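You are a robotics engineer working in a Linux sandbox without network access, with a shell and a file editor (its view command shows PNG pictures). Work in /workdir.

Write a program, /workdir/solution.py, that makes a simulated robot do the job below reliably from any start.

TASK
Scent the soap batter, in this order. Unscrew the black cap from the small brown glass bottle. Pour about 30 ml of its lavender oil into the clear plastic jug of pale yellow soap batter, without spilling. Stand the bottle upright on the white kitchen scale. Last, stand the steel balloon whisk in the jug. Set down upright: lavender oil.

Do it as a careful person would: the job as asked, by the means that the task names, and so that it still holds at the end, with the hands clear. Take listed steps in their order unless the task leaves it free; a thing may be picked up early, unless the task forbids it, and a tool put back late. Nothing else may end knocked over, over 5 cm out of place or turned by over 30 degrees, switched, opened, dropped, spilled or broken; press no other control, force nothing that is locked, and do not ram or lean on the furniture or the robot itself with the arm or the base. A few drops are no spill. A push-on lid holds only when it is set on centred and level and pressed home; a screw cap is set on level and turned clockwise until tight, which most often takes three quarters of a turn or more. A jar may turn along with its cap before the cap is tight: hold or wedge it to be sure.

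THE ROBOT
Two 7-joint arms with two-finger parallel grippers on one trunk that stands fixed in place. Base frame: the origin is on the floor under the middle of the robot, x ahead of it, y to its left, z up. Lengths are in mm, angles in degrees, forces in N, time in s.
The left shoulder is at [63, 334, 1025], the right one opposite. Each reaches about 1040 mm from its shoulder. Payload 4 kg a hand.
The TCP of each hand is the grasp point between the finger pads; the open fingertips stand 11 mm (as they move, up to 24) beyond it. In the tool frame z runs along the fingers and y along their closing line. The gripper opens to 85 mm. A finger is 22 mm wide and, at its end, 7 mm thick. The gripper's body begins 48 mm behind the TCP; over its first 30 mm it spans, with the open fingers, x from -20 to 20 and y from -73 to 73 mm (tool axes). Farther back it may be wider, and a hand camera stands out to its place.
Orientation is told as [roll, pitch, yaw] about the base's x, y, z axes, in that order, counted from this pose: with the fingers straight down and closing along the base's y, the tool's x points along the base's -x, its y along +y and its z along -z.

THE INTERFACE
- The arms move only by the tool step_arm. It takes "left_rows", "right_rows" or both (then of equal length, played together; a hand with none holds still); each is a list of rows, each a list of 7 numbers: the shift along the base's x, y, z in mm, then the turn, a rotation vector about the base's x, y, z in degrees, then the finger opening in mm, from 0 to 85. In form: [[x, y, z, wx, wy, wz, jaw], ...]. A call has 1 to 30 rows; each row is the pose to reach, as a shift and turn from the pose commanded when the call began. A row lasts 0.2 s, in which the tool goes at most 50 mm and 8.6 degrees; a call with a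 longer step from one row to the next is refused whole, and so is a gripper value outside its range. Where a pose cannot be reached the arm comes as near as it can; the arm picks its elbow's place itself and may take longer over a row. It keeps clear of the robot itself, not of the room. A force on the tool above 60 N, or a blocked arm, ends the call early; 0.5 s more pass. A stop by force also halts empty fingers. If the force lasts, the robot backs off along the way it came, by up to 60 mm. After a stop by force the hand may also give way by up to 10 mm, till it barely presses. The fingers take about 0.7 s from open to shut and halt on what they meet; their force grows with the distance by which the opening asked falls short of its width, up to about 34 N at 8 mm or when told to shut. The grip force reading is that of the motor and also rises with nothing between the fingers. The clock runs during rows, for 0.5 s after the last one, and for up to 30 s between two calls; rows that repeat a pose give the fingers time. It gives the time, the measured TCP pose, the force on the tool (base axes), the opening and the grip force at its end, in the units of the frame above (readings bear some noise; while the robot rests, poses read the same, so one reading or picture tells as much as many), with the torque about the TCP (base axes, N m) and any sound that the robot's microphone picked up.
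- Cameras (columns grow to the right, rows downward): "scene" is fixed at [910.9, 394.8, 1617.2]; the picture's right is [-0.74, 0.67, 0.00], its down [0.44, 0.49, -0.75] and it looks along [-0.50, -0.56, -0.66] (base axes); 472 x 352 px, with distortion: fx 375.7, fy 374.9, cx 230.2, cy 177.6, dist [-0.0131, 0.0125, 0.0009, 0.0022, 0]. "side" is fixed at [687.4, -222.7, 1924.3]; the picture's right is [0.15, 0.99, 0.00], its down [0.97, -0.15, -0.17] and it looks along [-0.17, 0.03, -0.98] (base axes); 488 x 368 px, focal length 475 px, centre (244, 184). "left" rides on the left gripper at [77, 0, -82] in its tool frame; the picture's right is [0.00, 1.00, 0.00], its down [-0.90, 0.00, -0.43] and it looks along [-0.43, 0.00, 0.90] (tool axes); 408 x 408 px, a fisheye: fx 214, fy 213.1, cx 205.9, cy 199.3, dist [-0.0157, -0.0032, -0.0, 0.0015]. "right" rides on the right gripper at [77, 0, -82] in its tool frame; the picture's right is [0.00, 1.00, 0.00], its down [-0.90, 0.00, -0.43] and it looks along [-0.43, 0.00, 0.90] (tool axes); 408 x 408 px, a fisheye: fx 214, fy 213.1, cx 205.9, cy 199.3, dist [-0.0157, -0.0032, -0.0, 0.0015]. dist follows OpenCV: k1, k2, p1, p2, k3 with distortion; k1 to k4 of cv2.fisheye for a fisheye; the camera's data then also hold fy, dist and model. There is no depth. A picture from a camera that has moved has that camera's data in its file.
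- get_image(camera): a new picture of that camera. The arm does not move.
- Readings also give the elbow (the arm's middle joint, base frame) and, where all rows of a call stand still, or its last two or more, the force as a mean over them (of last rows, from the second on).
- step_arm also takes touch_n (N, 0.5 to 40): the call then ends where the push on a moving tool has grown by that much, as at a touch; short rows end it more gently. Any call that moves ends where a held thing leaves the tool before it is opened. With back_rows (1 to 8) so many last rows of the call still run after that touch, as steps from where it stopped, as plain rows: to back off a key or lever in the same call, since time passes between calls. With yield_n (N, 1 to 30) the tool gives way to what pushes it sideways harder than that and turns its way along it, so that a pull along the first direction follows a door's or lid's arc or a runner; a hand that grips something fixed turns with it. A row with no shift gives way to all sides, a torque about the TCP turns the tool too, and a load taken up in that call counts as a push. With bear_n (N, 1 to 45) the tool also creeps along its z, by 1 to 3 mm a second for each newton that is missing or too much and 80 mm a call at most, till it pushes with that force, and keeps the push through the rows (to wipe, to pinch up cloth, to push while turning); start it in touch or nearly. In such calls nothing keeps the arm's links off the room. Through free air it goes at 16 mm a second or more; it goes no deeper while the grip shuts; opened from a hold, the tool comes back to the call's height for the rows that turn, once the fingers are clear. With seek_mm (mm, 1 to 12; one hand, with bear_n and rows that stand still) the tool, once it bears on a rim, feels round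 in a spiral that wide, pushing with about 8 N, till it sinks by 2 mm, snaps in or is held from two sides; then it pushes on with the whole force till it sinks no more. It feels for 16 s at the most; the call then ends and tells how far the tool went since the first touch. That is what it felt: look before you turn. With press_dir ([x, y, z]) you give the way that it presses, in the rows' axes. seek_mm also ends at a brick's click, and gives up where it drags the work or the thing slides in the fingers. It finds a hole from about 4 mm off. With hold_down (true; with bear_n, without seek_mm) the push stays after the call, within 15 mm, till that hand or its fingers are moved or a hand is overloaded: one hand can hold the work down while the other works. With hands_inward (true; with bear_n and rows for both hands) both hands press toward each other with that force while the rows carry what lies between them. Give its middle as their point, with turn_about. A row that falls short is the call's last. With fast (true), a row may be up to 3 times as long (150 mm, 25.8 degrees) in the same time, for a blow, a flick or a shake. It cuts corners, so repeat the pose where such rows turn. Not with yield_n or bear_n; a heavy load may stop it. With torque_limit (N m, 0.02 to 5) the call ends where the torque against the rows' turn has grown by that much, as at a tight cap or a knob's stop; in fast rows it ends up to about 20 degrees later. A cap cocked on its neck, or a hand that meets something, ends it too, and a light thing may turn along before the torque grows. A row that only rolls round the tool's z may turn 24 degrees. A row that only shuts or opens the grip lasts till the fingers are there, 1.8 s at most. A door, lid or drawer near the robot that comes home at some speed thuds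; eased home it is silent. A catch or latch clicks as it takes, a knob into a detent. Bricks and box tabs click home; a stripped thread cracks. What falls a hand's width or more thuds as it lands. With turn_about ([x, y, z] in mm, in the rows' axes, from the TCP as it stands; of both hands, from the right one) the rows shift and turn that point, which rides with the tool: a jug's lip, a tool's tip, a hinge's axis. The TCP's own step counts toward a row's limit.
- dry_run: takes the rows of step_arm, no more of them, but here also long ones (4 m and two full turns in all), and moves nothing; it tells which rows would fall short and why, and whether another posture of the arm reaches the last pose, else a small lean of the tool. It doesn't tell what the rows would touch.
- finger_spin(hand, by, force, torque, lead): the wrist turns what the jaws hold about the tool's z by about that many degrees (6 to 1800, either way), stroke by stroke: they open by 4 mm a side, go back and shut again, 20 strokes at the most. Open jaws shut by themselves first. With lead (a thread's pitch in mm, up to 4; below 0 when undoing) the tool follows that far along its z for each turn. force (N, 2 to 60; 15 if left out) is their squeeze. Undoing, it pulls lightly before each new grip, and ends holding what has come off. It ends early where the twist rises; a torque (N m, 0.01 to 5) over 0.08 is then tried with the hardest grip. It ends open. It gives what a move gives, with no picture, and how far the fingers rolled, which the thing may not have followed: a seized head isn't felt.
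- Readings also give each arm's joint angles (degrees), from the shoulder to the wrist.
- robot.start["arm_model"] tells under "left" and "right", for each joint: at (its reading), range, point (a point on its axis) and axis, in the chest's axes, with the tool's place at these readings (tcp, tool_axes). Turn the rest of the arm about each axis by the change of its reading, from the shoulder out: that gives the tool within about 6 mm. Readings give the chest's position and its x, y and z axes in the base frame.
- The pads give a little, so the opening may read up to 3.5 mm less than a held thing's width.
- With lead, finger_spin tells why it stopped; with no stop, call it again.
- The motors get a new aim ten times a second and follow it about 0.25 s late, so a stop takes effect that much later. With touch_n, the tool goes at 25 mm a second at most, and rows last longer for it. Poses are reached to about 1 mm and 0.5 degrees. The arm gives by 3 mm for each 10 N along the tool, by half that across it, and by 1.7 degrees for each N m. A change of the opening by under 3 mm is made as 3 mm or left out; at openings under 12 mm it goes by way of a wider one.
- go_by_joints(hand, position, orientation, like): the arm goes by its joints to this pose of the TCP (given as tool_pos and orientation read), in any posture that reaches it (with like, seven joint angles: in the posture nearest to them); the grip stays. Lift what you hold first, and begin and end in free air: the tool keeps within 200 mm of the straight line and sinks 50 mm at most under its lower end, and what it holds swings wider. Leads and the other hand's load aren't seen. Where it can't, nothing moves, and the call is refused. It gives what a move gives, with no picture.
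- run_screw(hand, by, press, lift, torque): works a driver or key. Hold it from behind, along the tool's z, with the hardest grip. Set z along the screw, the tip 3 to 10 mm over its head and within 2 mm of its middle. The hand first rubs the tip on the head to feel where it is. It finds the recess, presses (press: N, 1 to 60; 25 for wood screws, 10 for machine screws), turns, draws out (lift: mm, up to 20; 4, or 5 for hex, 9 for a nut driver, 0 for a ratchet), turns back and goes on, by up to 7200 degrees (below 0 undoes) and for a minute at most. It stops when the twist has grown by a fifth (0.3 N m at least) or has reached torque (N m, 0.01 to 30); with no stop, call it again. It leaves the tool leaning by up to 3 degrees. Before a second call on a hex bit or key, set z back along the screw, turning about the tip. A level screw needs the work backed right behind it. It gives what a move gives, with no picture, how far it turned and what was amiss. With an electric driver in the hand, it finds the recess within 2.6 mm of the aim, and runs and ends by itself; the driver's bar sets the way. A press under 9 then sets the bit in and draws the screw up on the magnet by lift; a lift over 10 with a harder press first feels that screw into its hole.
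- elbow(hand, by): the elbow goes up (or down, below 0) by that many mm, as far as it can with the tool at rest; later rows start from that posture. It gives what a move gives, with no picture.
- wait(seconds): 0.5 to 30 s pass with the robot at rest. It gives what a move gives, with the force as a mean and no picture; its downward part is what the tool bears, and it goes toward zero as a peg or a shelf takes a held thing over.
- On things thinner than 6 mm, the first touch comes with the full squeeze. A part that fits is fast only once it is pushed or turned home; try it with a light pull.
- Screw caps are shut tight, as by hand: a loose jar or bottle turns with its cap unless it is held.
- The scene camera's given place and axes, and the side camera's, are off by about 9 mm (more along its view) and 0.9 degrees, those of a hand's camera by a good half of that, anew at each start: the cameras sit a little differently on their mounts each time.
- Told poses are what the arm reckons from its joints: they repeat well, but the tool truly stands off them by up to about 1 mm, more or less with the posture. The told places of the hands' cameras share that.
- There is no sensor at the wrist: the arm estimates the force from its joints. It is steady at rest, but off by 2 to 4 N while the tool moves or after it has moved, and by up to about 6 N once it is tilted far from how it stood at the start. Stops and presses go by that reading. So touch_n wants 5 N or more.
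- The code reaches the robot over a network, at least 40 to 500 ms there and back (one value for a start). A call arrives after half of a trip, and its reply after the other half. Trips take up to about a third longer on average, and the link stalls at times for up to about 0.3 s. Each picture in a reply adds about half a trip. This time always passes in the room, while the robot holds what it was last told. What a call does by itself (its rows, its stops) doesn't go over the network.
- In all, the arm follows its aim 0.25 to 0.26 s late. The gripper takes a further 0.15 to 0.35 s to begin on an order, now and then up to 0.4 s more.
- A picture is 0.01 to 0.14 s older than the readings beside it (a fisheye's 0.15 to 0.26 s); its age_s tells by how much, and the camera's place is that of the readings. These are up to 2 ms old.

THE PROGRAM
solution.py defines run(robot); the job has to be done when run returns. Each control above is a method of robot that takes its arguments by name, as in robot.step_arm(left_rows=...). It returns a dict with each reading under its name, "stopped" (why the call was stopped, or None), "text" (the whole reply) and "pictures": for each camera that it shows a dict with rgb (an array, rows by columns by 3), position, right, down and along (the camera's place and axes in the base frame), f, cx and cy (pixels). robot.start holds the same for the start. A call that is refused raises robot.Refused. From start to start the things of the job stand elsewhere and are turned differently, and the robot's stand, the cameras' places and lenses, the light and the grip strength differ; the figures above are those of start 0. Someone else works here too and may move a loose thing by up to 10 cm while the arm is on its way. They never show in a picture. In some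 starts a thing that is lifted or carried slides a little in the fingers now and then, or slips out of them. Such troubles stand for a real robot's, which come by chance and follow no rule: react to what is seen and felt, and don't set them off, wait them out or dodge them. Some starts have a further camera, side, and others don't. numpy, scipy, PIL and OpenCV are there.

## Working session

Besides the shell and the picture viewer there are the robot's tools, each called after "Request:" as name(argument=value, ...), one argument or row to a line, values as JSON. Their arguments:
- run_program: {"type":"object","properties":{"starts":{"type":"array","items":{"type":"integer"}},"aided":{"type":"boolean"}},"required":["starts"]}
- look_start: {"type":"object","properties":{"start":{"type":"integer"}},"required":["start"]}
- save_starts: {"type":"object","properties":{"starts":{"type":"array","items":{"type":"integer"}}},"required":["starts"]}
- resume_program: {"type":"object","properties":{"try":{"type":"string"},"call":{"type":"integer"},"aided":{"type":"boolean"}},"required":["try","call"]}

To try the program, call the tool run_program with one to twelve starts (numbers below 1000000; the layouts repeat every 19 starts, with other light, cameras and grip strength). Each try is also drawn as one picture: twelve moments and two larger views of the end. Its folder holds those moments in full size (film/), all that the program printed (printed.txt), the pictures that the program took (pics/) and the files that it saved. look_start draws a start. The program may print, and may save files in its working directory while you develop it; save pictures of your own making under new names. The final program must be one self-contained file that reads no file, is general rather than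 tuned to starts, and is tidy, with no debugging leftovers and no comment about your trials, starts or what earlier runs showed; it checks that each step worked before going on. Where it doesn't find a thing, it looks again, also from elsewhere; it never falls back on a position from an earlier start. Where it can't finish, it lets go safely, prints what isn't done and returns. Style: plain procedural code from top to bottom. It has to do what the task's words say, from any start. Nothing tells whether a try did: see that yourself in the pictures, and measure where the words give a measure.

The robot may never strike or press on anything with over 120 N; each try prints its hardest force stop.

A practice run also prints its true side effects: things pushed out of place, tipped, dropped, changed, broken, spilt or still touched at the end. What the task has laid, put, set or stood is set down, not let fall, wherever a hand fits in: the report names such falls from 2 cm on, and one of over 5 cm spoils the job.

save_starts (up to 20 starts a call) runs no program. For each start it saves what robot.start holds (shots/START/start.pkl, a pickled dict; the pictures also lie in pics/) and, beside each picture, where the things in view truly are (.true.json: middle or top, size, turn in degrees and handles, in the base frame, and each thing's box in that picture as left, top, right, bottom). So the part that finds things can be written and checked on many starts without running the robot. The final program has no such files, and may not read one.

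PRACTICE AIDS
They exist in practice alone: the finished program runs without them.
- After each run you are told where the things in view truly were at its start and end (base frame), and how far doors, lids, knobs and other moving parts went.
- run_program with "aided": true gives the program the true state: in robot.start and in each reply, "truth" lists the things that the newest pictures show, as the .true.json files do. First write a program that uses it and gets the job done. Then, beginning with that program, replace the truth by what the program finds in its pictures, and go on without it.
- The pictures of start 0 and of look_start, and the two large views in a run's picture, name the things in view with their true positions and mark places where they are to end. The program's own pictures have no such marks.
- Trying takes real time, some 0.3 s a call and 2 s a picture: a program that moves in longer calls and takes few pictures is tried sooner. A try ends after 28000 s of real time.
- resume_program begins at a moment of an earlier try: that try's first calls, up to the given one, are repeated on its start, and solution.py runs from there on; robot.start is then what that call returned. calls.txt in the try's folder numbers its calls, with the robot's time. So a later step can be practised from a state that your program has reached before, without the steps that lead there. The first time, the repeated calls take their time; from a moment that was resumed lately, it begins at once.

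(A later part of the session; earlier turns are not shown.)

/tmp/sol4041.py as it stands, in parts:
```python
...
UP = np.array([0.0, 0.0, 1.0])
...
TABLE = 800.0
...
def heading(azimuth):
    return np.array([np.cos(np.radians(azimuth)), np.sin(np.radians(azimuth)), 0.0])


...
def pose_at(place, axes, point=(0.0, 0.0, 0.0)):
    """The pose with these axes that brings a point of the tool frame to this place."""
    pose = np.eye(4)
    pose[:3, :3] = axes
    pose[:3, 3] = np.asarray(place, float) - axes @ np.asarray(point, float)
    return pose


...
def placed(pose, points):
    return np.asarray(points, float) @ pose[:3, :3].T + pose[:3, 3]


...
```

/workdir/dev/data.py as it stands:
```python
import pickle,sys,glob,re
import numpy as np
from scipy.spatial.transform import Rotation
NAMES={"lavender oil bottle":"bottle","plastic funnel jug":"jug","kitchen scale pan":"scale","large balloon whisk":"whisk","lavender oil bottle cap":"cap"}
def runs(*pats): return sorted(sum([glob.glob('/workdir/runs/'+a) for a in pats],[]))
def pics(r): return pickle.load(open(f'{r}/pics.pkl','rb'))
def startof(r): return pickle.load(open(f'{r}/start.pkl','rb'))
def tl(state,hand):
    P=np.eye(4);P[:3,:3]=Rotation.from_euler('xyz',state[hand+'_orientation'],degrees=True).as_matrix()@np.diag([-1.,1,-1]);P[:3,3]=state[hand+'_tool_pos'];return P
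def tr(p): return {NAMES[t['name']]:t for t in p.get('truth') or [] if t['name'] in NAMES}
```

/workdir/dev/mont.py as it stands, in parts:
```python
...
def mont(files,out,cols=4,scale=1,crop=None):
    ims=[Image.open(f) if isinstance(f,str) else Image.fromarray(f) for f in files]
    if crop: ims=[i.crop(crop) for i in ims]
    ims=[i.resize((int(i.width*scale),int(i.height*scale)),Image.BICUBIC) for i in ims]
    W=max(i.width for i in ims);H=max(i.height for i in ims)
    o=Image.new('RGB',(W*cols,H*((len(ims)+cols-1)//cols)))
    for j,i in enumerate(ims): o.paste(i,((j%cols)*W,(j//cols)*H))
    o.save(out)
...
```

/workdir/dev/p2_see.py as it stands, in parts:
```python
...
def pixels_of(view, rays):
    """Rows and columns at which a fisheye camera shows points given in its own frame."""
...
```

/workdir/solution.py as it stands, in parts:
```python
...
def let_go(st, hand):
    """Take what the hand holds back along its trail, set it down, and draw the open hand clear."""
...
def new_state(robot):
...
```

Request:
run_program(
  starts=[100,101,102,103,104,105,106,107,108,109],
)

```text
start 100: the program ran to its end; ended at 338 s after 214 calls; force stops 0; side effects: none; picture: runs/017_start100/film.png
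truly, at the start (base frame, mm): lavender oil bottle middle [339.0, 11.0, 842.0], turned 3.0 degrees; plastic funnel jug middle [431.0, -323.0, 860.0], turned 62.0 degrees; kitchen scale pan top [448.0, 180.0, 818.0], turned -90.0 degrees; large balloon whisk middle [730.0, -142.0, 817.0], turned 137.0 degrees; lavender oil bottle cap middle [339.0, 11.0, 880.0], turned 3.0 degrees; kitchen scale tare button middle [344.0, 125.0, 819.0], slid to -0.0 (shut 0.0, open 2.0); kitchen scale middle [430.0, 180.0, 809.0], turned -90.0 degrees; steel measuring tablespoon middle [592.0, 139.0, 804.0], turned -82.0 degrees; alcohol spray bottle trigger middle [760.0, 230.0, 980.0], turned to -0.0 degrees (shut 0.0, open 20.0)
truly, at the end (base frame, mm): lavender oil bottle middle [448.0, 185.0, 860.0], turned 31.0 degrees; plastic funnel jug middle [431.0, -323.0, 860.0], turned 62.0 degrees; kitchen scale pan top [448.0, 180.0, 818.0], turned -90.0 degrees; large balloon whisk middle [444.0, -298.0, 892.0], turned -117.0 degrees; lavender oil bottle cap middle [500.0, -124.0, 807.0], turned -72.0 degrees; kitchen scale tare button middle [344.0, 125.0, 819.0], slid to -0.0 (shut 0.0, open 2.0); steel measuring tablespoon middle [592.0, 139.0, 804.0], turned -82.0 degrees; kitchen scale middle [430.0, 180.0, 809.0], turned -90.0 degrees; kraft paper sheet middle [786.0, -345.0, 800.0], its own corners [[561.0, 34.0, 800.0], [550.0, -716.0, 800.0], [1010.0, -723.0, 800.0], [1021.0, 27.0, 800.0]], 100% lying open
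truly, parts that move: kitchen scale tare button slides from 0 (shut) to 2 (open) mm: -0 at the start, -0 to -0 on the way, -0 at the end; alcohol spray bottle trigger turns from 0 (shut) to 20 (open) degrees: -0 at the start, -0 to -0 on the way, -0 at the end; turbo button slides from 0 (shut) to 2 (open) mm: -0 at the start, -0 to -0 on the way, -0 at the end; blend button slides from 0 (shut) to 2 (open) mm: -0 at the start, -0 to -0 on the way, -0 at the end; mixing disc turns from 0 (shut) to 360 (open) degrees: 0 at the start, 0 to 0 on the way, 0 at the end
Done, with about 30 ml of oil poured.

start 101: the program ran to its end; ended at 385 s after 216 calls; force stops 0; side effects: none; picture: runs/017_start101/film.png
truly, at the start (base frame, mm): lavender oil bottle middle [521.0, -143.0, 842.0], turned 81.0 degrees; plastic funnel jug middle [457.0, -327.0, 860.0], turned -71.0 degrees; kitchen scale pan top [498.0, 180.0, 818.0], turned -90.0 degrees; large balloon whisk middle [775.0, -210.0, 817.0], turned 96.0 degrees; lavender oil bottle cap middle [521.0, -143.0, 880.0], turned 81.0 degrees; kitchen scale tare button middle [394.0, 125.0, 819.0], slid to -0.0 (shut 0.0, open 2.0)
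truly, at the end (base frame, mm): lavender oil bottle middle [497.0, 183.0, 860.0], turned 81.0 degrees; plastic funnel jug middle [457.0, -327.0, 860.0], turned -71.0 degrees; kitchen scale pan top [498.0, 180.0, 818.0], turned -90.0 degrees; large balloon whisk middle [456.0, -356.0, 892.0], turned 84.0 degrees; kitchen scale tare button middle [394.0, 125.0, 819.0], slid to -0.0 (shut 0.0, open 2.0); lavender oil bottle cap middle [653.0, -235.0, 808.0], turned 50.0 degrees; kitchen scale middle [480.0, 180.0, 809.0], turned -90.0 degrees; steel measuring tablespoon middle [642.0, 139.0, 804.0], turned -82.0 degrees; alcohol spray bottle trigger middle [810.0, 230.0, 980.0], turned to -0.0 degrees (shut 0.0, open 20.0); alcohol spray bottle middle [810.0, 200.0, 912.0], turned -90.0 degrees
truly, parts that move: kitchen scale tare button slides from 0 (shut) to 2 (open) mm: -0 at the start, -0 to -0 on the way, -0 at the end; alcohol spray bottle trigger turns from 0 (shut) to 20 (open) degrees: -0 at the start, -0 to -0 on the way, -0 at the end; turbo button slides from 0 (shut) to 2 (open) mm: -0 at the start, -0 to -0 on the way, -0 at the end; blend button slides from 0 (shut) to 2 (open) mm: -0 at the start, -0 to -0 on the way, -0 at the end; mixing disc turns from 0 (shut) to 360 (open) degrees: 0 at the start, 0 to 0 on the way, 0 at the end
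Done, with about 30 ml of oil poured.

start 102: the program ran to its end; ended at 442 s after 229 calls; force stops 0; side effects: none; picture: runs/017_start102/film.png
truly, at the start (base frame, mm): lavender oil bottle middle [570.0, 3.0, 842.0], turned 37.0 degrees; plastic funnel jug middle [395.0, -403.0, 860.0], turned -79.0 degrees; kitchen scale pan top [498.0, 130.0, 818.0], turned -90.0 degrees; large balloon whisk middle [851.0, -382.0, 817.0], turned -97.0 degrees; kitchen scale tare button middle [394.0, 75.0, 819.0], slid to -0.0 (shut 0.0, open 2.0); lavender oil bottle cap middle [570.0, 3.0, 880.0], turned 37.0 degrees; kitchen scale middle [480.0, 130.0, 809.0], turned -90.0 degrees; steel measuring tablespoon middle [642.0, 89.0, 804.0], turned -82.0 degrees
truly, at the end (base frame, mm): lavender oil bottle middle [500.0, 133.0, 860.0], turned 37.0 degrees; plastic funnel jug middle [395.0, -403.0, 860.0], turned -79.0 degrees; kitchen scale pan top [498.0, 130.0, 818.0], turned -90.0 degrees; large balloon whisk middle [387.0, -430.0, 893.0], turned 73.0 degrees; kitchen scale tare button middle [394.0, 75.0, 819.0], slid to -0.0 (shut 0.0, open 2.0); lavender oil bottle cap middle [447.0, -169.0, 807.0], turned 6.0 degrees; kitchen scale middle [480.0, 130.0, 809.0], turned -90.0 degrees; steel measuring tablespoon middle [642.0, 89.0, 804.0], turned -82.0 degrees
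truly, parts that move: kitchen scale tare button slides from 0 (shut) to 2 (open) mm: -0 at the start, -0 to -0 on the way, -0 at the end; alcohol spray bottle trigger turns from 0 (shut) to 20 (open) degrees: -0 at the start, -0 to -0 on the way, -0 at the end; turbo button slides from 0 (shut) to 2 (open) mm: -0 at the start, -0 to -0 on the way, -0 at the end; blend button slides from 0 (shut) to 2 (open) mm: -0 at the start, -0 to -0 on the way, -0 at the end; mixing disc turns from 0 (shut) to 360 (open) degrees: 0 at the start, 0 to 0 on the way, -0 at the end
Done, with about 30 ml of oil poured.

start 103: the program ran to its end; ended at 396 s after 215 calls; force stops 0; side effects: none; picture: runs/017_start103/film.png
truly, at the start (base frame, mm): lavender oil bottle middle [348.0, 35.0, 842.0], turned -4.0 degrees; plastic funnel jug middle [457.0, -378.0, 860.0], turned -16.0 degrees; kitchen scale pan top [498.0, 180.0, 818.0], turned -90.0 degrees; large balloon whisk middle [727.0, -246.0, 817.0], turned -166.0 degrees; lavender oil bottle cap middle [348.0, 35.0, 880.0], turned -4.0 degrees; kitchen scale tare button middle [394.0, 125.0, 819.0], slid to -0.0 (shut 0.0, open 2.0); kitchen scale middle [480.0, 180.0, 809.0], turned -90.0 degrees
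truly, at the end (base frame, mm): lavender oil bottle middle [496.0, 185.0, 860.0], turned 15.0 degrees; plastic funnel jug middle [457.0, -378.0, 860.0], turned -16.0 degrees; kitchen scale pan top [498.0, 180.0, 818.0], turned -90.0 degrees; large balloon whisk middle [462.0, -402.0, 893.0], turned 88.0 degrees; lavender oil bottle cap middle [544.0, -37.0, 807.0], turned -79.0 degrees; steel measuring tablespoon middle [642.0, 139.0, 804.0], turned -82.0 degrees; kitchen scale tare button middle [394.0, 125.0, 819.0], slid to -0.0 (shut 0.0, open 2.0); kitchen scale middle [480.0, 180.0, 809.0], turned -90.0 degrees; kraft paper sheet middle [837.0, -345.0, 800.0], its own corners [[610.0, 31.0, 800.0], [604.0, -719.0, 800.0], [1064.0, -722.0, 800.0], [1070.0, 28.0, 800.0]], 100% lying open
truly, parts that move: kitchen scale tare button slides from 0 (shut) to 2 (open) mm: -0 at the start, -0 to -0 on the way, -0 at the end; alcohol spray bottle trigger turns from 0 (shut) to 20 (open) degrees: -0 at the start, -0 to -0 on the way, -0 at the end; turbo button slides from 0 (shut) to 2 (open) mm: -0 at the start, -0 to -0 on the way, -0 at the end; blend button slides from 0 (shut) to 2 (open) mm: -0 at the start, -0 to -0 on the way, -0 at the end; mixing disc turns from 0 (shut) to 360 (open) degrees: -0 at the start, -0 to -0 on the way, -0 at the end
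Done, with about 30 ml of oil poured.

start 104: the program ran to its end; ended at 476 s after 234 calls; force stops 0; side effects: none; picture: runs/017_start104/film.png
truly, at the start (base frame, mm): lavender oil bottle middle [623.0, -58.0, 842.0], turned 111.0 degrees; plastic funnel jug middle [452.0, -29.0, 860.0], turned -124.0 degrees; kitchen scale pan top [548.0, 180.0, 818.0], turned -90.0 degrees; large balloon whisk middle [820.0, -192.0, 817.0], turned 90.0 degrees; lavender oil bottle cap middle [623.0, -58.0, 880.0], turned 111.0 degrees; kitchen scale tare button middle [444.0, 125.0, 819.0], slid to -0.0 (shut 0.0, open 2.0); kitchen scale middle [530.0, 180.0, 809.0], turned -90.0 degrees
truly, at the end (base frame, mm): lavender oil bottle middle [547.0, 184.0, 860.0], turned 121.0 degrees; plastic funnel jug middle [452.0, -29.0, 860.0], turned -124.0 degrees; kitchen scale pan top [548.0, 180.0, 818.0], turned -90.0 degrees; large balloon whisk middle [471.0, -41.0, 893.0], turned 157.0 degrees; kitchen scale tare button middle [444.0, 125.0, 819.0], slid to -0.0 (shut 0.0, open 2.0); kitchen scale middle [530.0, 180.0, 809.0], turned -90.0 degrees; lavender oil bottle cap middle [503.0, -230.0, 807.0], turned 80.0 degrees; steel measuring tablespoon middle [692.0, 139.0, 804.0], turned -82.0 degrees; alcohol spray bottle trigger middle [860.0, 231.0, 980.0], turned to -0.0 degrees (shut 0.0, open 20.0)
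truly, parts that move: kitchen scale tare button slides from 0 (shut) to 2 (open) mm: -0 at the start, -0 to -0 on the way, -0 at the end; alcohol spray bottle trigger turns from 0 (shut) to 20 (open) degrees: -0 at the start, -0 to -0 on the way, -0 at the end; turbo button slides from 0 (shut) to 2 (open) mm: -0 at the start, -0 to -0 on the way, -0 at the end; blend button slides from 0 (shut) to 2 (open) mm: -0 at the start, -0 to -0 on the way, -0 at the end; mixing disc turns from 0 (shut) to 360 (open) degrees: 0 at the start, 0 to 0 on the way, 0 at the end
Done, with about 30 ml of oil poured.

start 105: the program ran to its end; ended at 348 s after 207 calls; force stops 0; side effects: lavender oil tipped; spilled 30 ml or g; lavender oil was dropped, not set down; something was spilt; lavender oil bottle was let fall 7 cm into its place; picture: runs/017_start105/film.png
truly, at the start (base frame, mm): lavender oil bottle middle [422.0, -68.0, 842.0], turned -73.0 degrees; plastic funnel jug middle [416.0, -200.0, 860.0], turned 24.0 degrees; kitchen scale pan top [498.0, 180.0, 818.0], turned -90.0 degrees; large balloon whisk middle [783.0, -103.0, 817.0], turned -85.0 degrees; lavender oil bottle cap middle [422.0, -68.0, 880.0], turned -73.0 degrees; kitchen scale tare button middle [394.0, 125.0, 819.0], slid to -0.0 (shut 0.0, open 2.0); kitchen scale middle [480.0, 180.0, 809.0], turned -90.0 degrees
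truly, at the end (base frame, mm): lavender oil bottle middle [398.0, -30.0, 820.0], turned -159.0 degrees; plastic funnel jug middle [416.0, -200.0, 860.0], turned 24.0 degrees; kitchen scale pan top [498.0, 180.0, 818.0], turned -90.0 degrees; large balloon whisk middle [783.0, -103.0, 817.0], turned -85.0 degrees; kitchen scale tare button middle [394.0, 125.0, 819.0], slid to -0.0 (shut 0.0, open 2.0); kitchen scale middle [480.0, 180.0, 809.0], turned -90.0 degrees; steel measuring tablespoon middle [642.0, 139.0, 804.0], turned -82.0 degrees; lavender oil bottle cap middle [579.0, -95.0, 807.0], turned -56.0 degrees; alcohol spray bottle trigger middle [810.0, 230.0, 980.0], turned to -0.0 degrees (shut 0.0, open 20.0); alcohol spray bottle middle [810.0, 200.0, 912.0], turned -90.0 degrees
truly, parts that move: kitchen scale tare button slides from 0 (shut) to 2 (open) mm: -0 at the start, -0 to -0 on the way, -0 at the end; alcohol spray bottle trigger turns from 0 (shut) to 20 (open) degrees: -0 at the start, -0 to -0 on the way, -0 at the end; turbo button slides from 0 (shut) to 2 (open) mm: -0 at the start, -0 to -0 on the way, -0 at the end; blend button slides from 0 (shut) to 2 (open) mm: -0 at the start, -0 to -0 on the way, -0 at the end
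Trouble in 'pour the oil': stopped in row 11 (left hand): the held thing left the tool; the commanded pose is now the measured one
Trouble in 'pour the oil': the bottle is not seen where it was
Trouble in 'pour the oil': the bottle is not seen where it was
Trouble in 'pour the oil': the bottle is not seen where it was
Trouble in 'pour the oil': the bottle is not seen where it was
Trouble in 'pour the oil': the bottle is not seen where it was
Trouble in 'pour the oil': the bottle is not seen where it was
Trouble in 'pour the oil': the bottle is not seen where it was
Not done: pour the oil; stand the bottle on the scale; stand the whisk in the jug

start 106: the program ran to its end; ended at 425 s after 218 calls; force stops 0; side effects: none; picture: runs/017_start106/film.png
truly, at the start (base frame, mm): lavender oil bottle middle [549.0, -87.0, 842.0], turned -42.0 degrees; plastic funnel jug middle [429.0, -420.0, 860.0], turned -172.0 degrees; kitchen scale pan top [498.0, 130.0, 818.0], turned -90.0 degrees; large balloon whisk middle [712.0, -174.0, 817.0], turned 82.0 degrees; kitchen scale tare button middle [394.0, 75.0, 819.0], slid to -0.0 (shut 0.0, open 2.0); lavender oil bottle cap middle [549.0, -87.0, 880.0], turned -42.0 degrees; kitchen scale middle [480.0, 130.0, 809.0], turned -90.0 degrees; steel measuring tablespoon middle [642.0, 89.0, 804.0], turned -82.0 degrees
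truly, at the end (base frame, mm): lavender oil bottle middle [497.0, 135.0, 860.0], turned -43.0 degrees; plastic funnel jug middle [429.0, -420.0, 860.0], turned -172.0 degrees; kitchen scale pan top [498.0, 130.0, 818.0], turned -90.0 degrees; large balloon whisk middle [411.0, -441.0, 893.0], turned 60.0 degrees; kitchen scale tare button middle [394.0, 75.0, 819.0], slid to -0.0 (shut 0.0, open 2.0); lavender oil bottle cap middle [455.0, -219.0, 807.0], turned -75.0 degrees; kitchen scale middle [480.0, 130.0, 809.0], turned -90.0 degrees; steel measuring tablespoon middle [642.0, 89.0, 804.0], turned -82.0 degrees
truly, parts that move: kitchen scale tare button slides from 0 (shut) to 2 (open) mm: -0 at the start, -0 to -0 on the way, -0 at the end; alcohol spray bottle trigger turns from 0 (shut) to 20 (open) degrees: -0 at the start, -0 to -0 on the way, -0 at the end; turbo button slides from 0 (shut) to 2 (open) mm: -0 at the start, -0 to -0 on the way, -0 at the end; blend button slides from 0 (shut) to 2 (open) mm: -0 at the start, -0 to -0 on the way, -0 at the end; mixing disc turns from 0 (shut) to 360 (open) degrees: 0 at the start, 0 to 0 on the way, 0 at the end
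Done, with about 30 ml of oil poured.

start 107: the program ran to its end; ended at 391 s after 214 calls; force stops 0; side effects: none; picture: runs/017_start107/film.png
truly, at the start (base frame, mm): lavender oil bottle middle [521.0, -202.0, 842.0], turned -18.0 degrees; plastic funnel jug middle [491.0, -399.0, 860.0], turned 45.0 degrees; kitchen scale pan top [498.0, 180.0, 818.0], turned -90.0 degrees; large balloon whisk middle [774.0, -142.0, 817.0], turned -21.0 degrees; lavender oil bottle cap middle [521.0, -202.0, 880.0], turned -18.0 degrees; steel measuring tablespoon middle [642.0, 139.0, 804.0], turned -82.0 degrees; kitchen scale middle [480.0, 180.0, 809.0], turned -90.0 degrees; kitchen scale tare button middle [394.0, 125.0, 819.0], slid to -0.0 (shut 0.0, open 2.0); alcohol spray bottle trigger middle [810.0, 230.0, 980.0], turned to -0.0 degrees (shut 0.0, open 20.0); alcohol spray bottle middle [810.0, 200.0, 912.0], turned -90.0 degrees
truly, at the end (base frame, mm): lavender oil bottle middle [498.0, 179.0, 860.0], turned -18.0 degrees; plastic funnel jug middle [491.0, -399.0, 860.0], turned 45.0 degrees; kitchen scale pan top [498.0, 180.0, 818.0], turned -90.0 degrees; large balloon whisk middle [511.0, -379.0, 892.0], turned -137.0 degrees; lavender oil bottle cap middle [651.0, -292.0, 808.0], turned -47.0 degrees; kitchen scale tare button middle [394.0, 125.0, 819.0], slid to -0.0 (shut 0.0, open 2.0); steel measuring tablespoon middle [642.0, 139.0, 804.0], turned -82.0 degrees; kitchen scale middle [480.0, 180.0, 809.0], turned -90.0 degrees
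truly, parts that move: kitchen scale tare button slides from 0 (shut) to 2 (open) mm: -0 at the start, -0 to -0 on the way, -0 at the end; alcohol spray bottle trigger turns from 0 (shut) to 20 (open) degrees: -0 at the start, -0 to -0 on the way, -0 at the end; turbo button slides from 0 (shut) to 2 (open) mm: -0 at the start, -0 to -0 on the way, -0 at the end; blend button slides from 0 (shut) to 2 (open) mm: -0 at the start, -0 to -0 on the way, -0 at the end; mixing disc turns from 0 (shut) to 360 (open) degrees: 0 at the start, 0 to 0 on the way, 0 at the end
Done, with about 30 ml of oil poured.

start 108: the program ran to its end; ended at 444 s after 243 calls; force stops 0; side effects: none; picture: runs/017_start108/film.png
truly, at the start (base frame, mm): lavender oil bottle middle [462.0, -13.0, 842.0], turned 34.0 degrees; plastic funnel jug middle [469.0, -189.0, 860.0], turned -102.0 degrees; kitchen scale pan top [548.0, 230.0, 818.0], turned -90.0 degrees; large balloon whisk middle [809.0, -104.0, 817.0], turned -168.0 degrees; lavender oil bottle cap middle [462.0, -13.0, 880.0], turned 34.0 degrees; kitchen scale tare button middle [444.0, 175.0, 819.0], slid to -0.0 (shut 0.0, open 2.0); kitchen scale middle [530.0, 230.0, 809.0], turned -90.0 degrees
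truly, at the end (base frame, mm): lavender oil bottle middle [548.0, 234.0, 860.0], turned 56.0 degrees; plastic funnel jug middle [469.0, -189.0, 860.0], turned -102.0 degrees; kitchen scale pan top [548.0, 230.0, 818.0], turned -90.0 degrees; large balloon whisk middle [474.0, -217.0, 892.0], turned 103.0 degrees; lavender oil bottle cap middle [601.0, -94.0, 807.0], turned 5.0 degrees; kitchen scale tare button middle [444.0, 175.0, 819.0], slid to -0.0 (shut 0.0, open 2.0); kitchen scale middle [530.0, 230.0, 809.0], turned -90.0 degrees; steel measuring tablespoon middle [692.0, 189.0, 804.0], turned -82.0 degrees; alcohol spray bottle trigger middle [860.0, 280.0, 980.0], turned to -0.0 degrees (shut 0.0, open 20.0)
truly, parts that move: kitchen scale tare button slides from 0 (shut) to 2 (open) mm: -0 at the start, -0 to -0 on the way, -0 at the end; alcohol spray bottle trigger turns from 0 (shut) to 20 (open) degrees: -0 at the start, -0 to -0 on the way, -0 at the end; turbo button slides from 0 (shut) to 2 (open) mm: -0 at the start, -0 to -0 on the way, -0 at the end; blend button slides from 0 (shut) to 2 (open) mm: -0 at the start, -0 to -0 on the way, -0 at the end; mixing disc turns from 0 (shut) to 360 (open) degrees: -0 at the start, -0 to -0 on the way, 0 at the end
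Done, with about 30 ml of oil poured.

start 109: the program ran to its end; ended at 370 s after 235 calls; force stops 0; side effects: none; picture: runs/017_start109/film.png
truly, at the start (base frame, mm): lavender oil bottle middle [482.0, -57.0, 842.0], turned 20.0 degrees; plastic funnel jug middle [396.0, -223.0, 860.0], turned 68.0 degrees; kitchen scale pan top [448.0, 180.0, 818.0], turned -90.0 degrees; large balloon whisk middle [723.0, -166.0, 817.0], turned 90.0 degrees; lavender oil bottle cap middle [482.0, -57.0, 880.0], turned 20.0 degrees; kitchen scale tare button middle [344.0, 125.0, 819.0], slid to -0.0 (shut 0.0, open 2.0); kitchen scale middle [430.0, 180.0, 809.0], turned -90.0 degrees; steel measuring tablespoon middle [592.0, 139.0, 804.0], turned -82.0 degrees
truly, at the end (base frame, mm): lavender oil bottle middle [447.0, 184.0, 860.0], turned 23.0 degrees; plastic funnel jug middle [396.0, -223.0, 860.0], turned 68.0 degrees; kitchen scale pan top [448.0, 180.0, 818.0], turned -90.0 degrees; large balloon whisk middle [416.0, -232.0, 892.0], turned 143.0 degrees; kitchen scale middle [430.0, 180.0, 809.0], turned -90.0 degrees; kitchen scale tare button middle [344.0, 125.0, 819.0], slid to -0.0 (shut 0.0, open 2.0); lavender oil bottle cap middle [597.0, -170.0, 808.0], turned -10.0 degrees; steel measuring tablespoon middle [592.0, 139.0, 804.0], turned -82.0 degrees; alcohol spray bottle trigger middle [760.0, 231.0, 980.0], turned to -0.0 degrees (shut 0.0, open 20.0); alcohol spray bottle middle [760.0, 200.0, 912.0], turned -90.0 degrees
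truly, parts that move: kitchen scale tare button slides from 0 (shut) to 2 (open) mm: -0 at the start, -0 to -0 on the way, -0 at the end; alcohol spray bottle trigger turns from 0 (shut) to 20 (open) degrees: -0 at the start, -0 to -0 on the way, -0 at the end; turbo button slides from 0 (shut) to 2 (open) mm: -0 at the start, -0 to -0 on the way, -0 at the end; blend button slides from 0 (shut) to 2 (open) mm: -0 at the start, -0 to -0 on the way, -0 at the end; mixing disc turns from 0 (shut) to 360 (open) degrees: 0 at the start, 0 to 0 on the way, 0 at the end
Trouble in 'pour the oil': stopped in row 9 (left hand): the held thing left the tool; the commanded pose is now the measured one
Done, with about 30 ml of oil poured.
```

View /workdir/runs/017_start105/film.png

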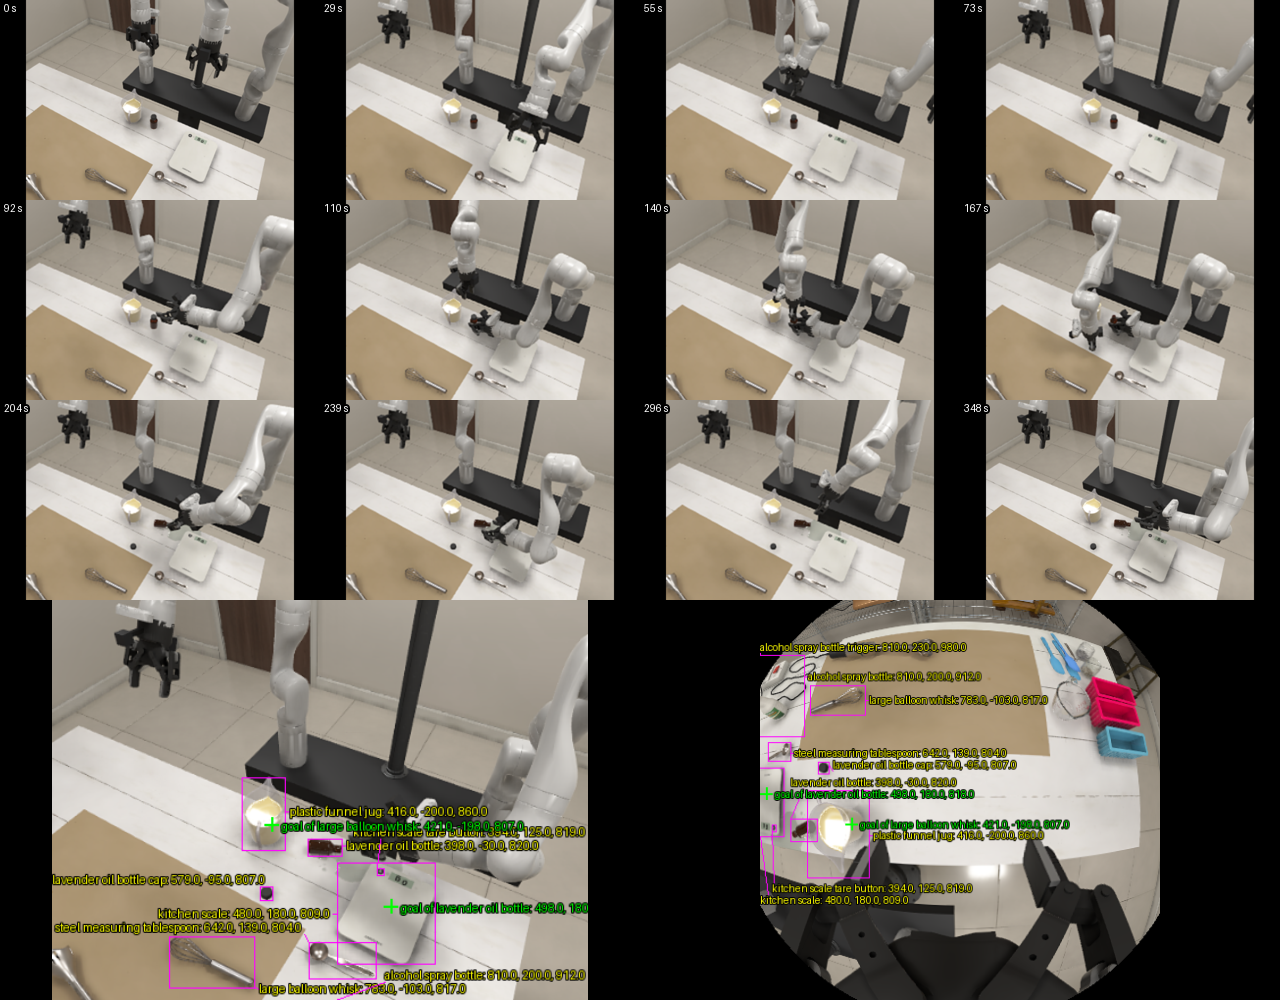

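View /workdir/runs/017_start109/film.png

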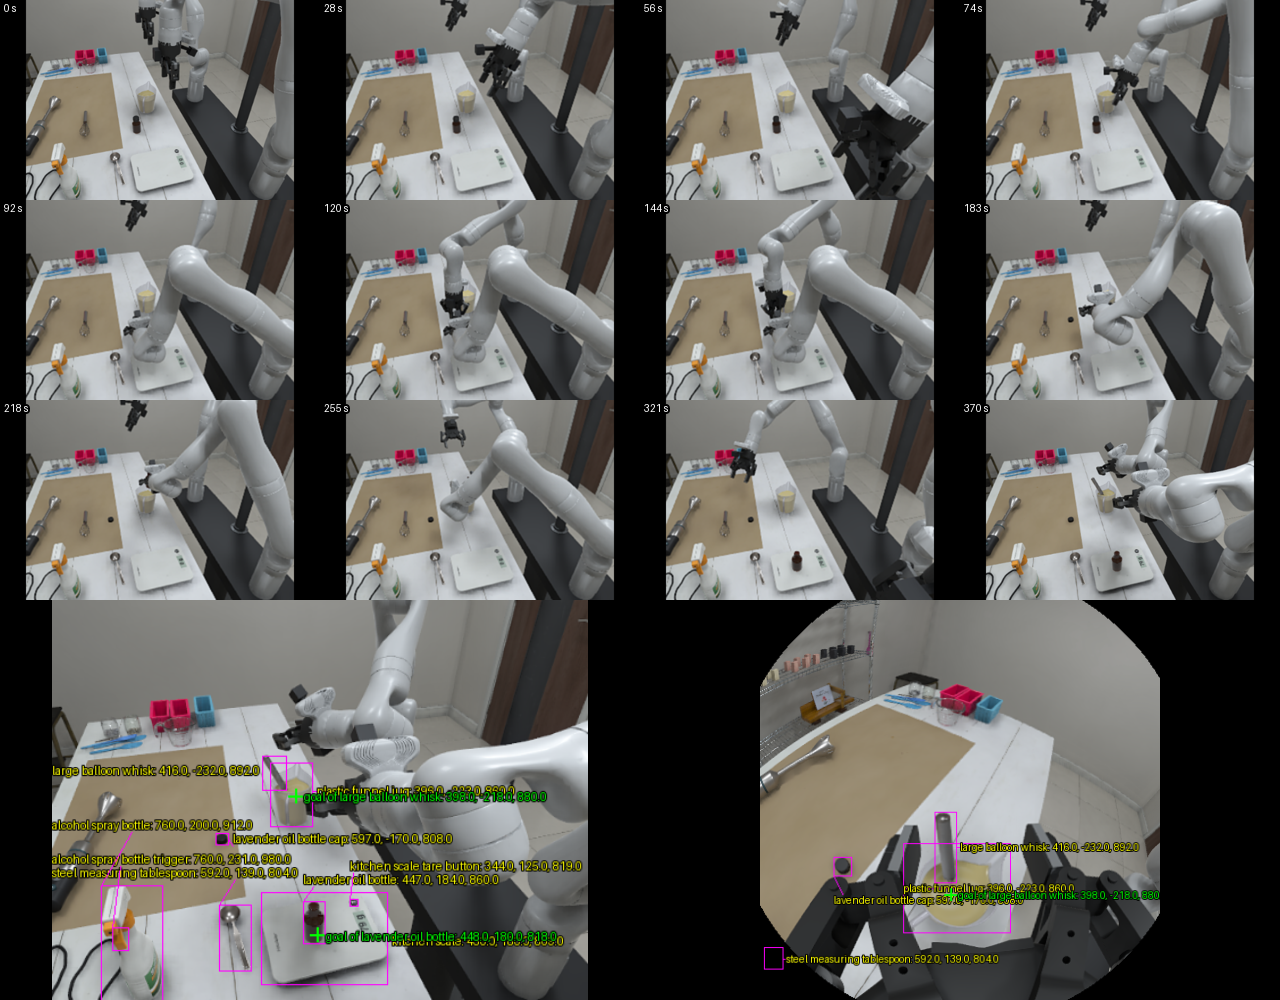

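```bash
cd /workdir && ls runs/017_start105 runs/017_start105/film && ls runs/017_start100/pics | tail -30 && cat runs/017_start100/pics/$(ls runs/017_start100/pics | grep json | tail -3 | head -1); echo; sed -n '80,130p' runs/017_start105/calls.txt | cut -c1-220; cat dev/ev.py dev/mont.py
```

```text
runs/017_start105:
calls.txt
film
film.png
pics
printed.txt
solution.py

runs/017_start105/film:
00_0s.png
01_29s.png
02_55s.png
03_73s.png
04_92s.png
05_110s.png
06_140s.png
07_167s.png
08_204s.png
09_239s.png
10_296s.png
11_348s.png
168_left.json
168_left.png
170_left.json
170_left.png
171_left.json
171_left.png
173_left.json
173_left.png
174_left.json
174_left.png
176_left.json
176_left.png
177_left.json
177_left.png
198_right.json
198_right.png
211_left.json
211_left.png
216_right.json
216_right.png
220_right.json
220_right.png
225_right.json
225_right.png
227_right.json
227_right.png
239_left.json
239_left.png
246_right.json
246_right.png
{"position": [818.6, -245.8, 957.4], "right": [-0.6812, -0.7248, -0.1035], "down": [-0.7072, 0.6148, 0.3492], "along": [-0.1895, 0.3111, -0.9313], "f": 214.0, "cx": 205.9, "cy": 199.3, "fy": 213.1, "dist": [-0.0157, -0.0032, -0.0, 0.0015], "model": "fisheye", "age_s": 0.227}
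80 154.1 s step_arm
81 155.8 s step_arm
82 156.9 s step_arm
83 159.9 s step_arm
84 160.1 s get_image
85 164.8 s step_arm
86 167.3 s step_arm
87 168.6 s step_arm
88 169.9 s step_arm
89 172.2 s step_arm
90 173.7 s step_arm
91 183.8 s go_by_joints
92 184.8 s step_arm
93 185.0 s get_image
94 190.0 s go_by_joints
95 190.8 s step_arm
96 193.6 s step_arm
97 194.4 s step_arm
98 196.1 s step_arm
99 198.3 s step_arm
100 199.5 s step_arm
101 200.8 s step_arm
102 203.1 s go_by_joints
103 204.1 s step_arm
104 204.2 s get_image
105 205.6 s go_by_joints
106 206.5 s step_arm
107 206.7 s get_image
108 208.6 s step_arm
109 210.4 s go_by_joints
110 211.3 s step_arm
111 211.5 s get_image
112 213.7 s step_arm
113 213.9 s get_image
114 214.9 s step_arm
115 215.8 s step_arm
116 217.7 s step_arm
117 219.3 s step_arm
118 220.6 s step_arm
119 223.3 s go_by_joints
120 225.7 s go_by_joints
121 226.5 s step_arm
122 226.7 s get_image
123 228.7 s step_arm
124 231.9 s go_by_joints
125 234.0 s go_by_joints
126 234.9 s step_arm
127 235.1 s get_image
128 237.3 s step_arm
129 237.4 s get_image
130 238.4 s step_arm
from data import *
import time,os
exec(open('/workdir/dev/p1_base.py').read()); exec(open('/workdir/dev/p2_see.py').read())
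from mont import mont
np.set_printoptions(precision=1,suppress=True,linewidth=220)
def state(r,P=None,cal=((2,'left'),(46,'right'))):
    start=startof(r); P=P or pics(r)
    st={"now":dict(start),"arms":start["arm_model"],"things":{},"capped":True,"mounts":{},"white":{},"chest":pose_at(start["chest position"],np.transpose(start["chest axes"]))}
    st["shoulders"]={h:placed(st["chest"],st["arms"][h]["point"][1]) for h in OTHER}
    f=r+'/cal.pkl'
    if os.path.exists(f): st['mounts'],st['white']=pickle.load(open(f,'rb'))
    else:
        for i,h in cal:
            if i>=len(P): i=5
            st['now']=P[i]['state']; calibrate(st,h,P[i])
        pickle.dump((st['mounts'],st['white']),open(f,'wb'))
    return st
def viewof(st,p):
    st['now']=p['state']; return develop(st,p,p['cam'])
def true_thing(T,n):
    t=T[n]; p=np.array(t.get('centre',t.get('top'))); p[2]=TABLE; a=t['yaw']
    if n=='scale': a+=90; p-=18*heading(a)
    if n=='jug': p+=5*heading(a)
    return p,a
def mark(v,pts,im=None,col=(255,0,0)):
    im=v['rgb'].copy() if im is None else im
    for r,c in pixels_of(v,placed(np.linalg.inv(v['pose']),pts)).T: cv2.circle(im,(int(round(c)),int(round(r))),1,col,-1)
    return im
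import sys
from PIL import Image
def mont(files,out,cols=4,scale=1,crop=None):
    ims=[Image.open(f) if isinstance(f,str) else Image.fromarray(f) for f in files]
    if crop: ims=[i.crop(crop) for i in ims]
    ims=[i.resize((int(i.width*scale),int(i.height*scale)),Image.BICUBIC) for i in ims]
    W=max(i.width for i in ims);H=max(i.height for i in ims)
    o=Image.new('RGB',(W*cols,H*((len(ims)+cols-1)//cols)))
    for j,i in enumerate(ims): o.paste(i,((j%cols)*W,(j//cols)*H))
    o.save(out)
if __name__=='__main__':
    mont(sys.argv[4:],sys.argv[1],int(sys.argv[2]),float(sys.argv[3]))
```

```bash
cd /workdir/dev && cat data.py && ls ../shots | head -30 && ls ../shots/5 ../shots/5/pics && cat > wu.py <<'EOF'
# scale display crops and end views for runs of the plain program
from ev import *
import json,glob
from PIL import Image
def pan(n):
    for f in glob.glob('/workdir/shots/%d/pics/*.true.json'%(n%19)):
        d=json.load(open(f)); d=d if isinstance(d,list) else d.get('things',d.get('truth'))
        for t in d:
            if 'pan' in t['name']: return np.array(t.get('centre',t.get('top')),float)
ims=[];ends=[]
for r in sorted(sum([glob.glob('/workdir/runs/'+g) for g in sys.argv[1:]],[])):
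    n=int(r.split('start')[-1]); pl=pan(n); pl[2]=TABLE; pl[0]-=18
    best=None
    for f in sorted(glob.glob(r+'/pics/*_left.json'),key=lambda f:int(f.split('/')[-1].split('_')[0])):
        v=json.load(open(f)); p=np.array(v['position'])
        if np.hypot(*(p-pl-[18,0,0])[:2])<165 and abs(p[2]-TABLE-318)<12: best=(f,v)
    if best is None: print(n,'no picture'); continue
    f,v=best; v['pose']=pose_at(v['position'],np.column_stack([v['right'],v['down'],v['along']])); g=np.array(Image.open(f[:-4]+'png').convert('RGB')).mean(2)
    a,b=np.meshgrid(np.arange(-52,-116,-.5),np.arange(46,-46,-.5),indexing='ij')
    pts=pl+a[...,None]*heading(0)+b[...,None]*heading(90)+18*UP
    im=ndimage.map_coordinates(g,pixels_of(v,placed(np.linalg.inv(v['pose']),pts)),order=3); im=np.clip((im-im.min())/(np.ptp(im)+1)*255,0,255).astype(np.uint8)
    ims.append(cv2.putText(np.repeat(im[...,None],3,2),str(n),(2,14),0,.5,(255,0,0),1))
    ends.append(np.array(Image.open(r+'/film.png').convert('RGB').crop((960,400,1280,600))))
    cv2.putText(ends[-1],str(n),(270,190),0,.5,(255,0,0),1)
mont(ims,'b.png',5,1); mont(ends,'a.png',3,1.35)
EOF
python wu.py '017_*'
```

```text
import pickle,sys,glob,re
import numpy as np
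from scipy.spatial.transform import Rotation
NAMES={"lavender oil bottle":"bottle","plastic funnel jug":"jug","kitchen scale pan":"scale","large balloon whisk":"whisk","lavender oil bottle cap":"cap"}
def runs(*pats): return sorted(sum([glob.glob('/workdir/runs/'+a) for a in pats],[]))
def pics(r): return pickle.load(open(f'{r}/pics.pkl','rb'))
def startof(r): return pickle.load(open(f'{r}/start.pkl','rb'))
def tl(state,hand):
    P=np.eye(4);P[:3,:3]=Rotation.from_euler('xyz',state[hand+'_orientation'],degrees=True).as_matrix()@np.diag([-1.,1,-1]);P[:3,3]=state[hand+'_tool_pos'];return P
def tr(p): return {NAMES[t['name']]:t for t in p.get('truth') or [] if t['name'] in NAMES}
0
1
10
11
12
13
14
15
16
17
18
19
2
3
4
5
6
7
8
9
../shots/5:
pics
start.pkl

../shots/5/pics:
000_left.json
000_left.png
000_left.true.json
000_right.json
000_right.png
000_right.true.json
000_scene.json
000_scene.png
000_scene.true.json
000_side.json
000_side.png
000_side.true.json
```

View /workdir/dev/b.png

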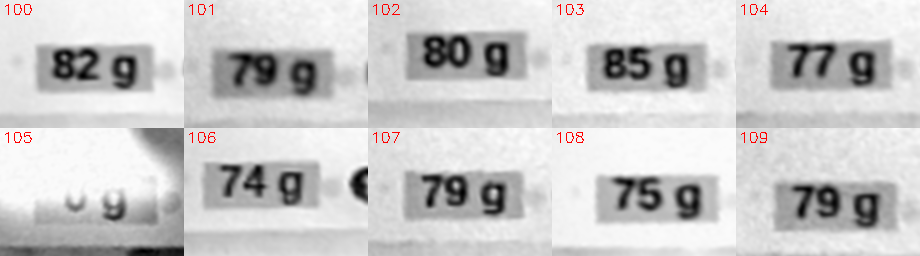

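View /workdir/dev/a.png

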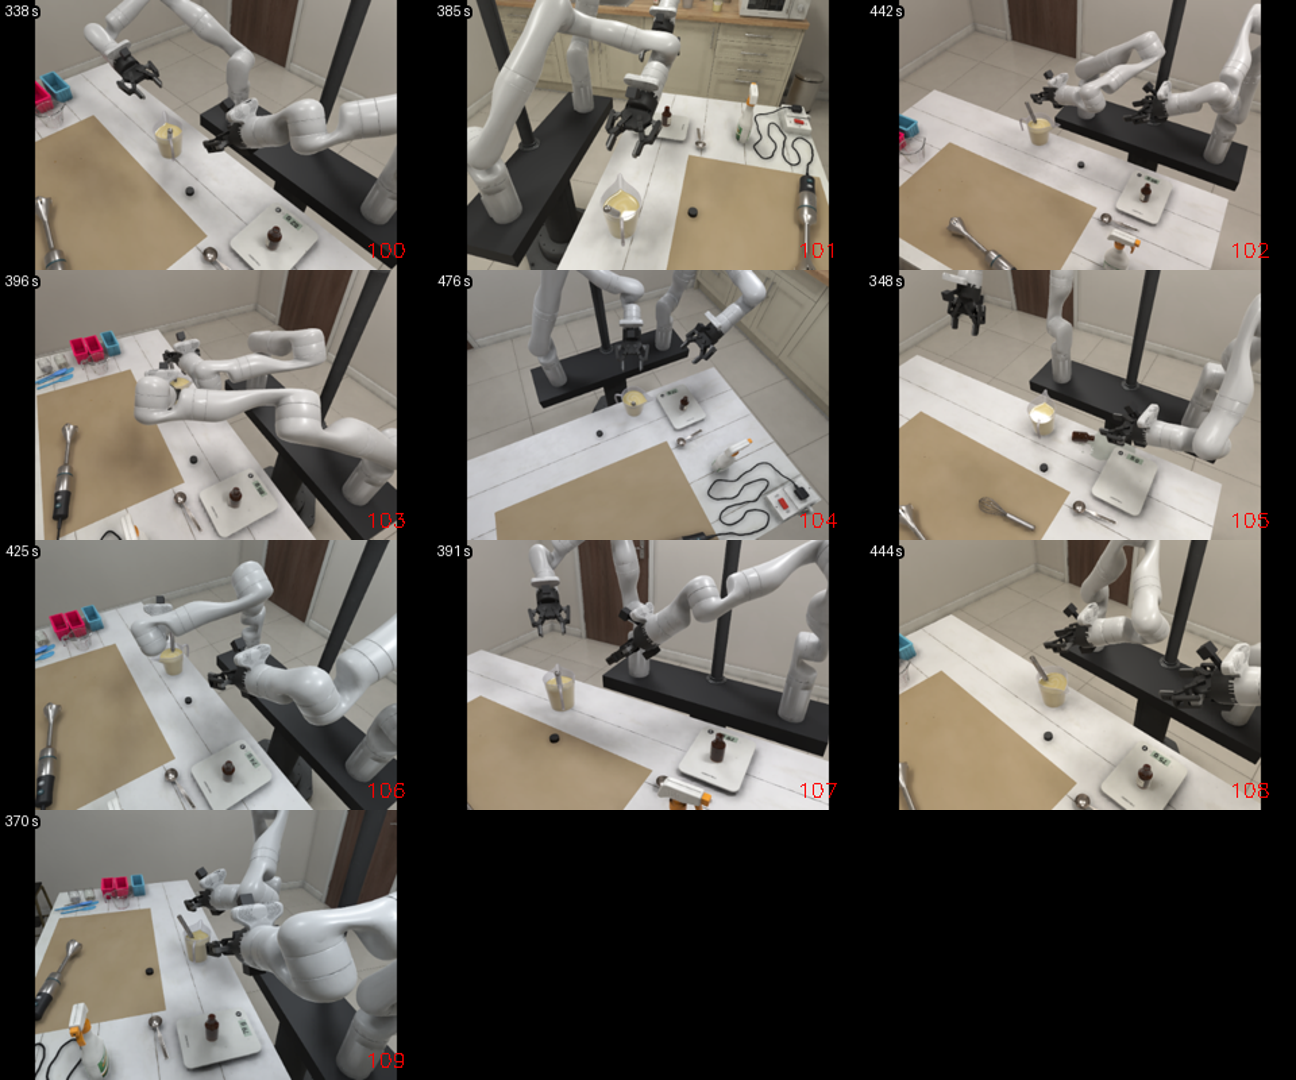

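```bash
cd /workdir && cp solution.py dev/final_v1.py && cat > dev/p6_only_weigh.py <<'EOF'


def run(robot):
    st = new_state(robot)
    for action in (survey, unscrew_cap, stand_bottle_on_scale):
        for _ in range(3):
            try:
                action(st)
                break
            except (RuntimeError, robot.Refused) as trouble:
                print("Trouble", trouble)
                let_go(st, "right")
                let_go(st, "left")
EOF
cat dev/final_v1.py dev/p6_only_weigh.py > solution.py
```

```text
(no output)
```

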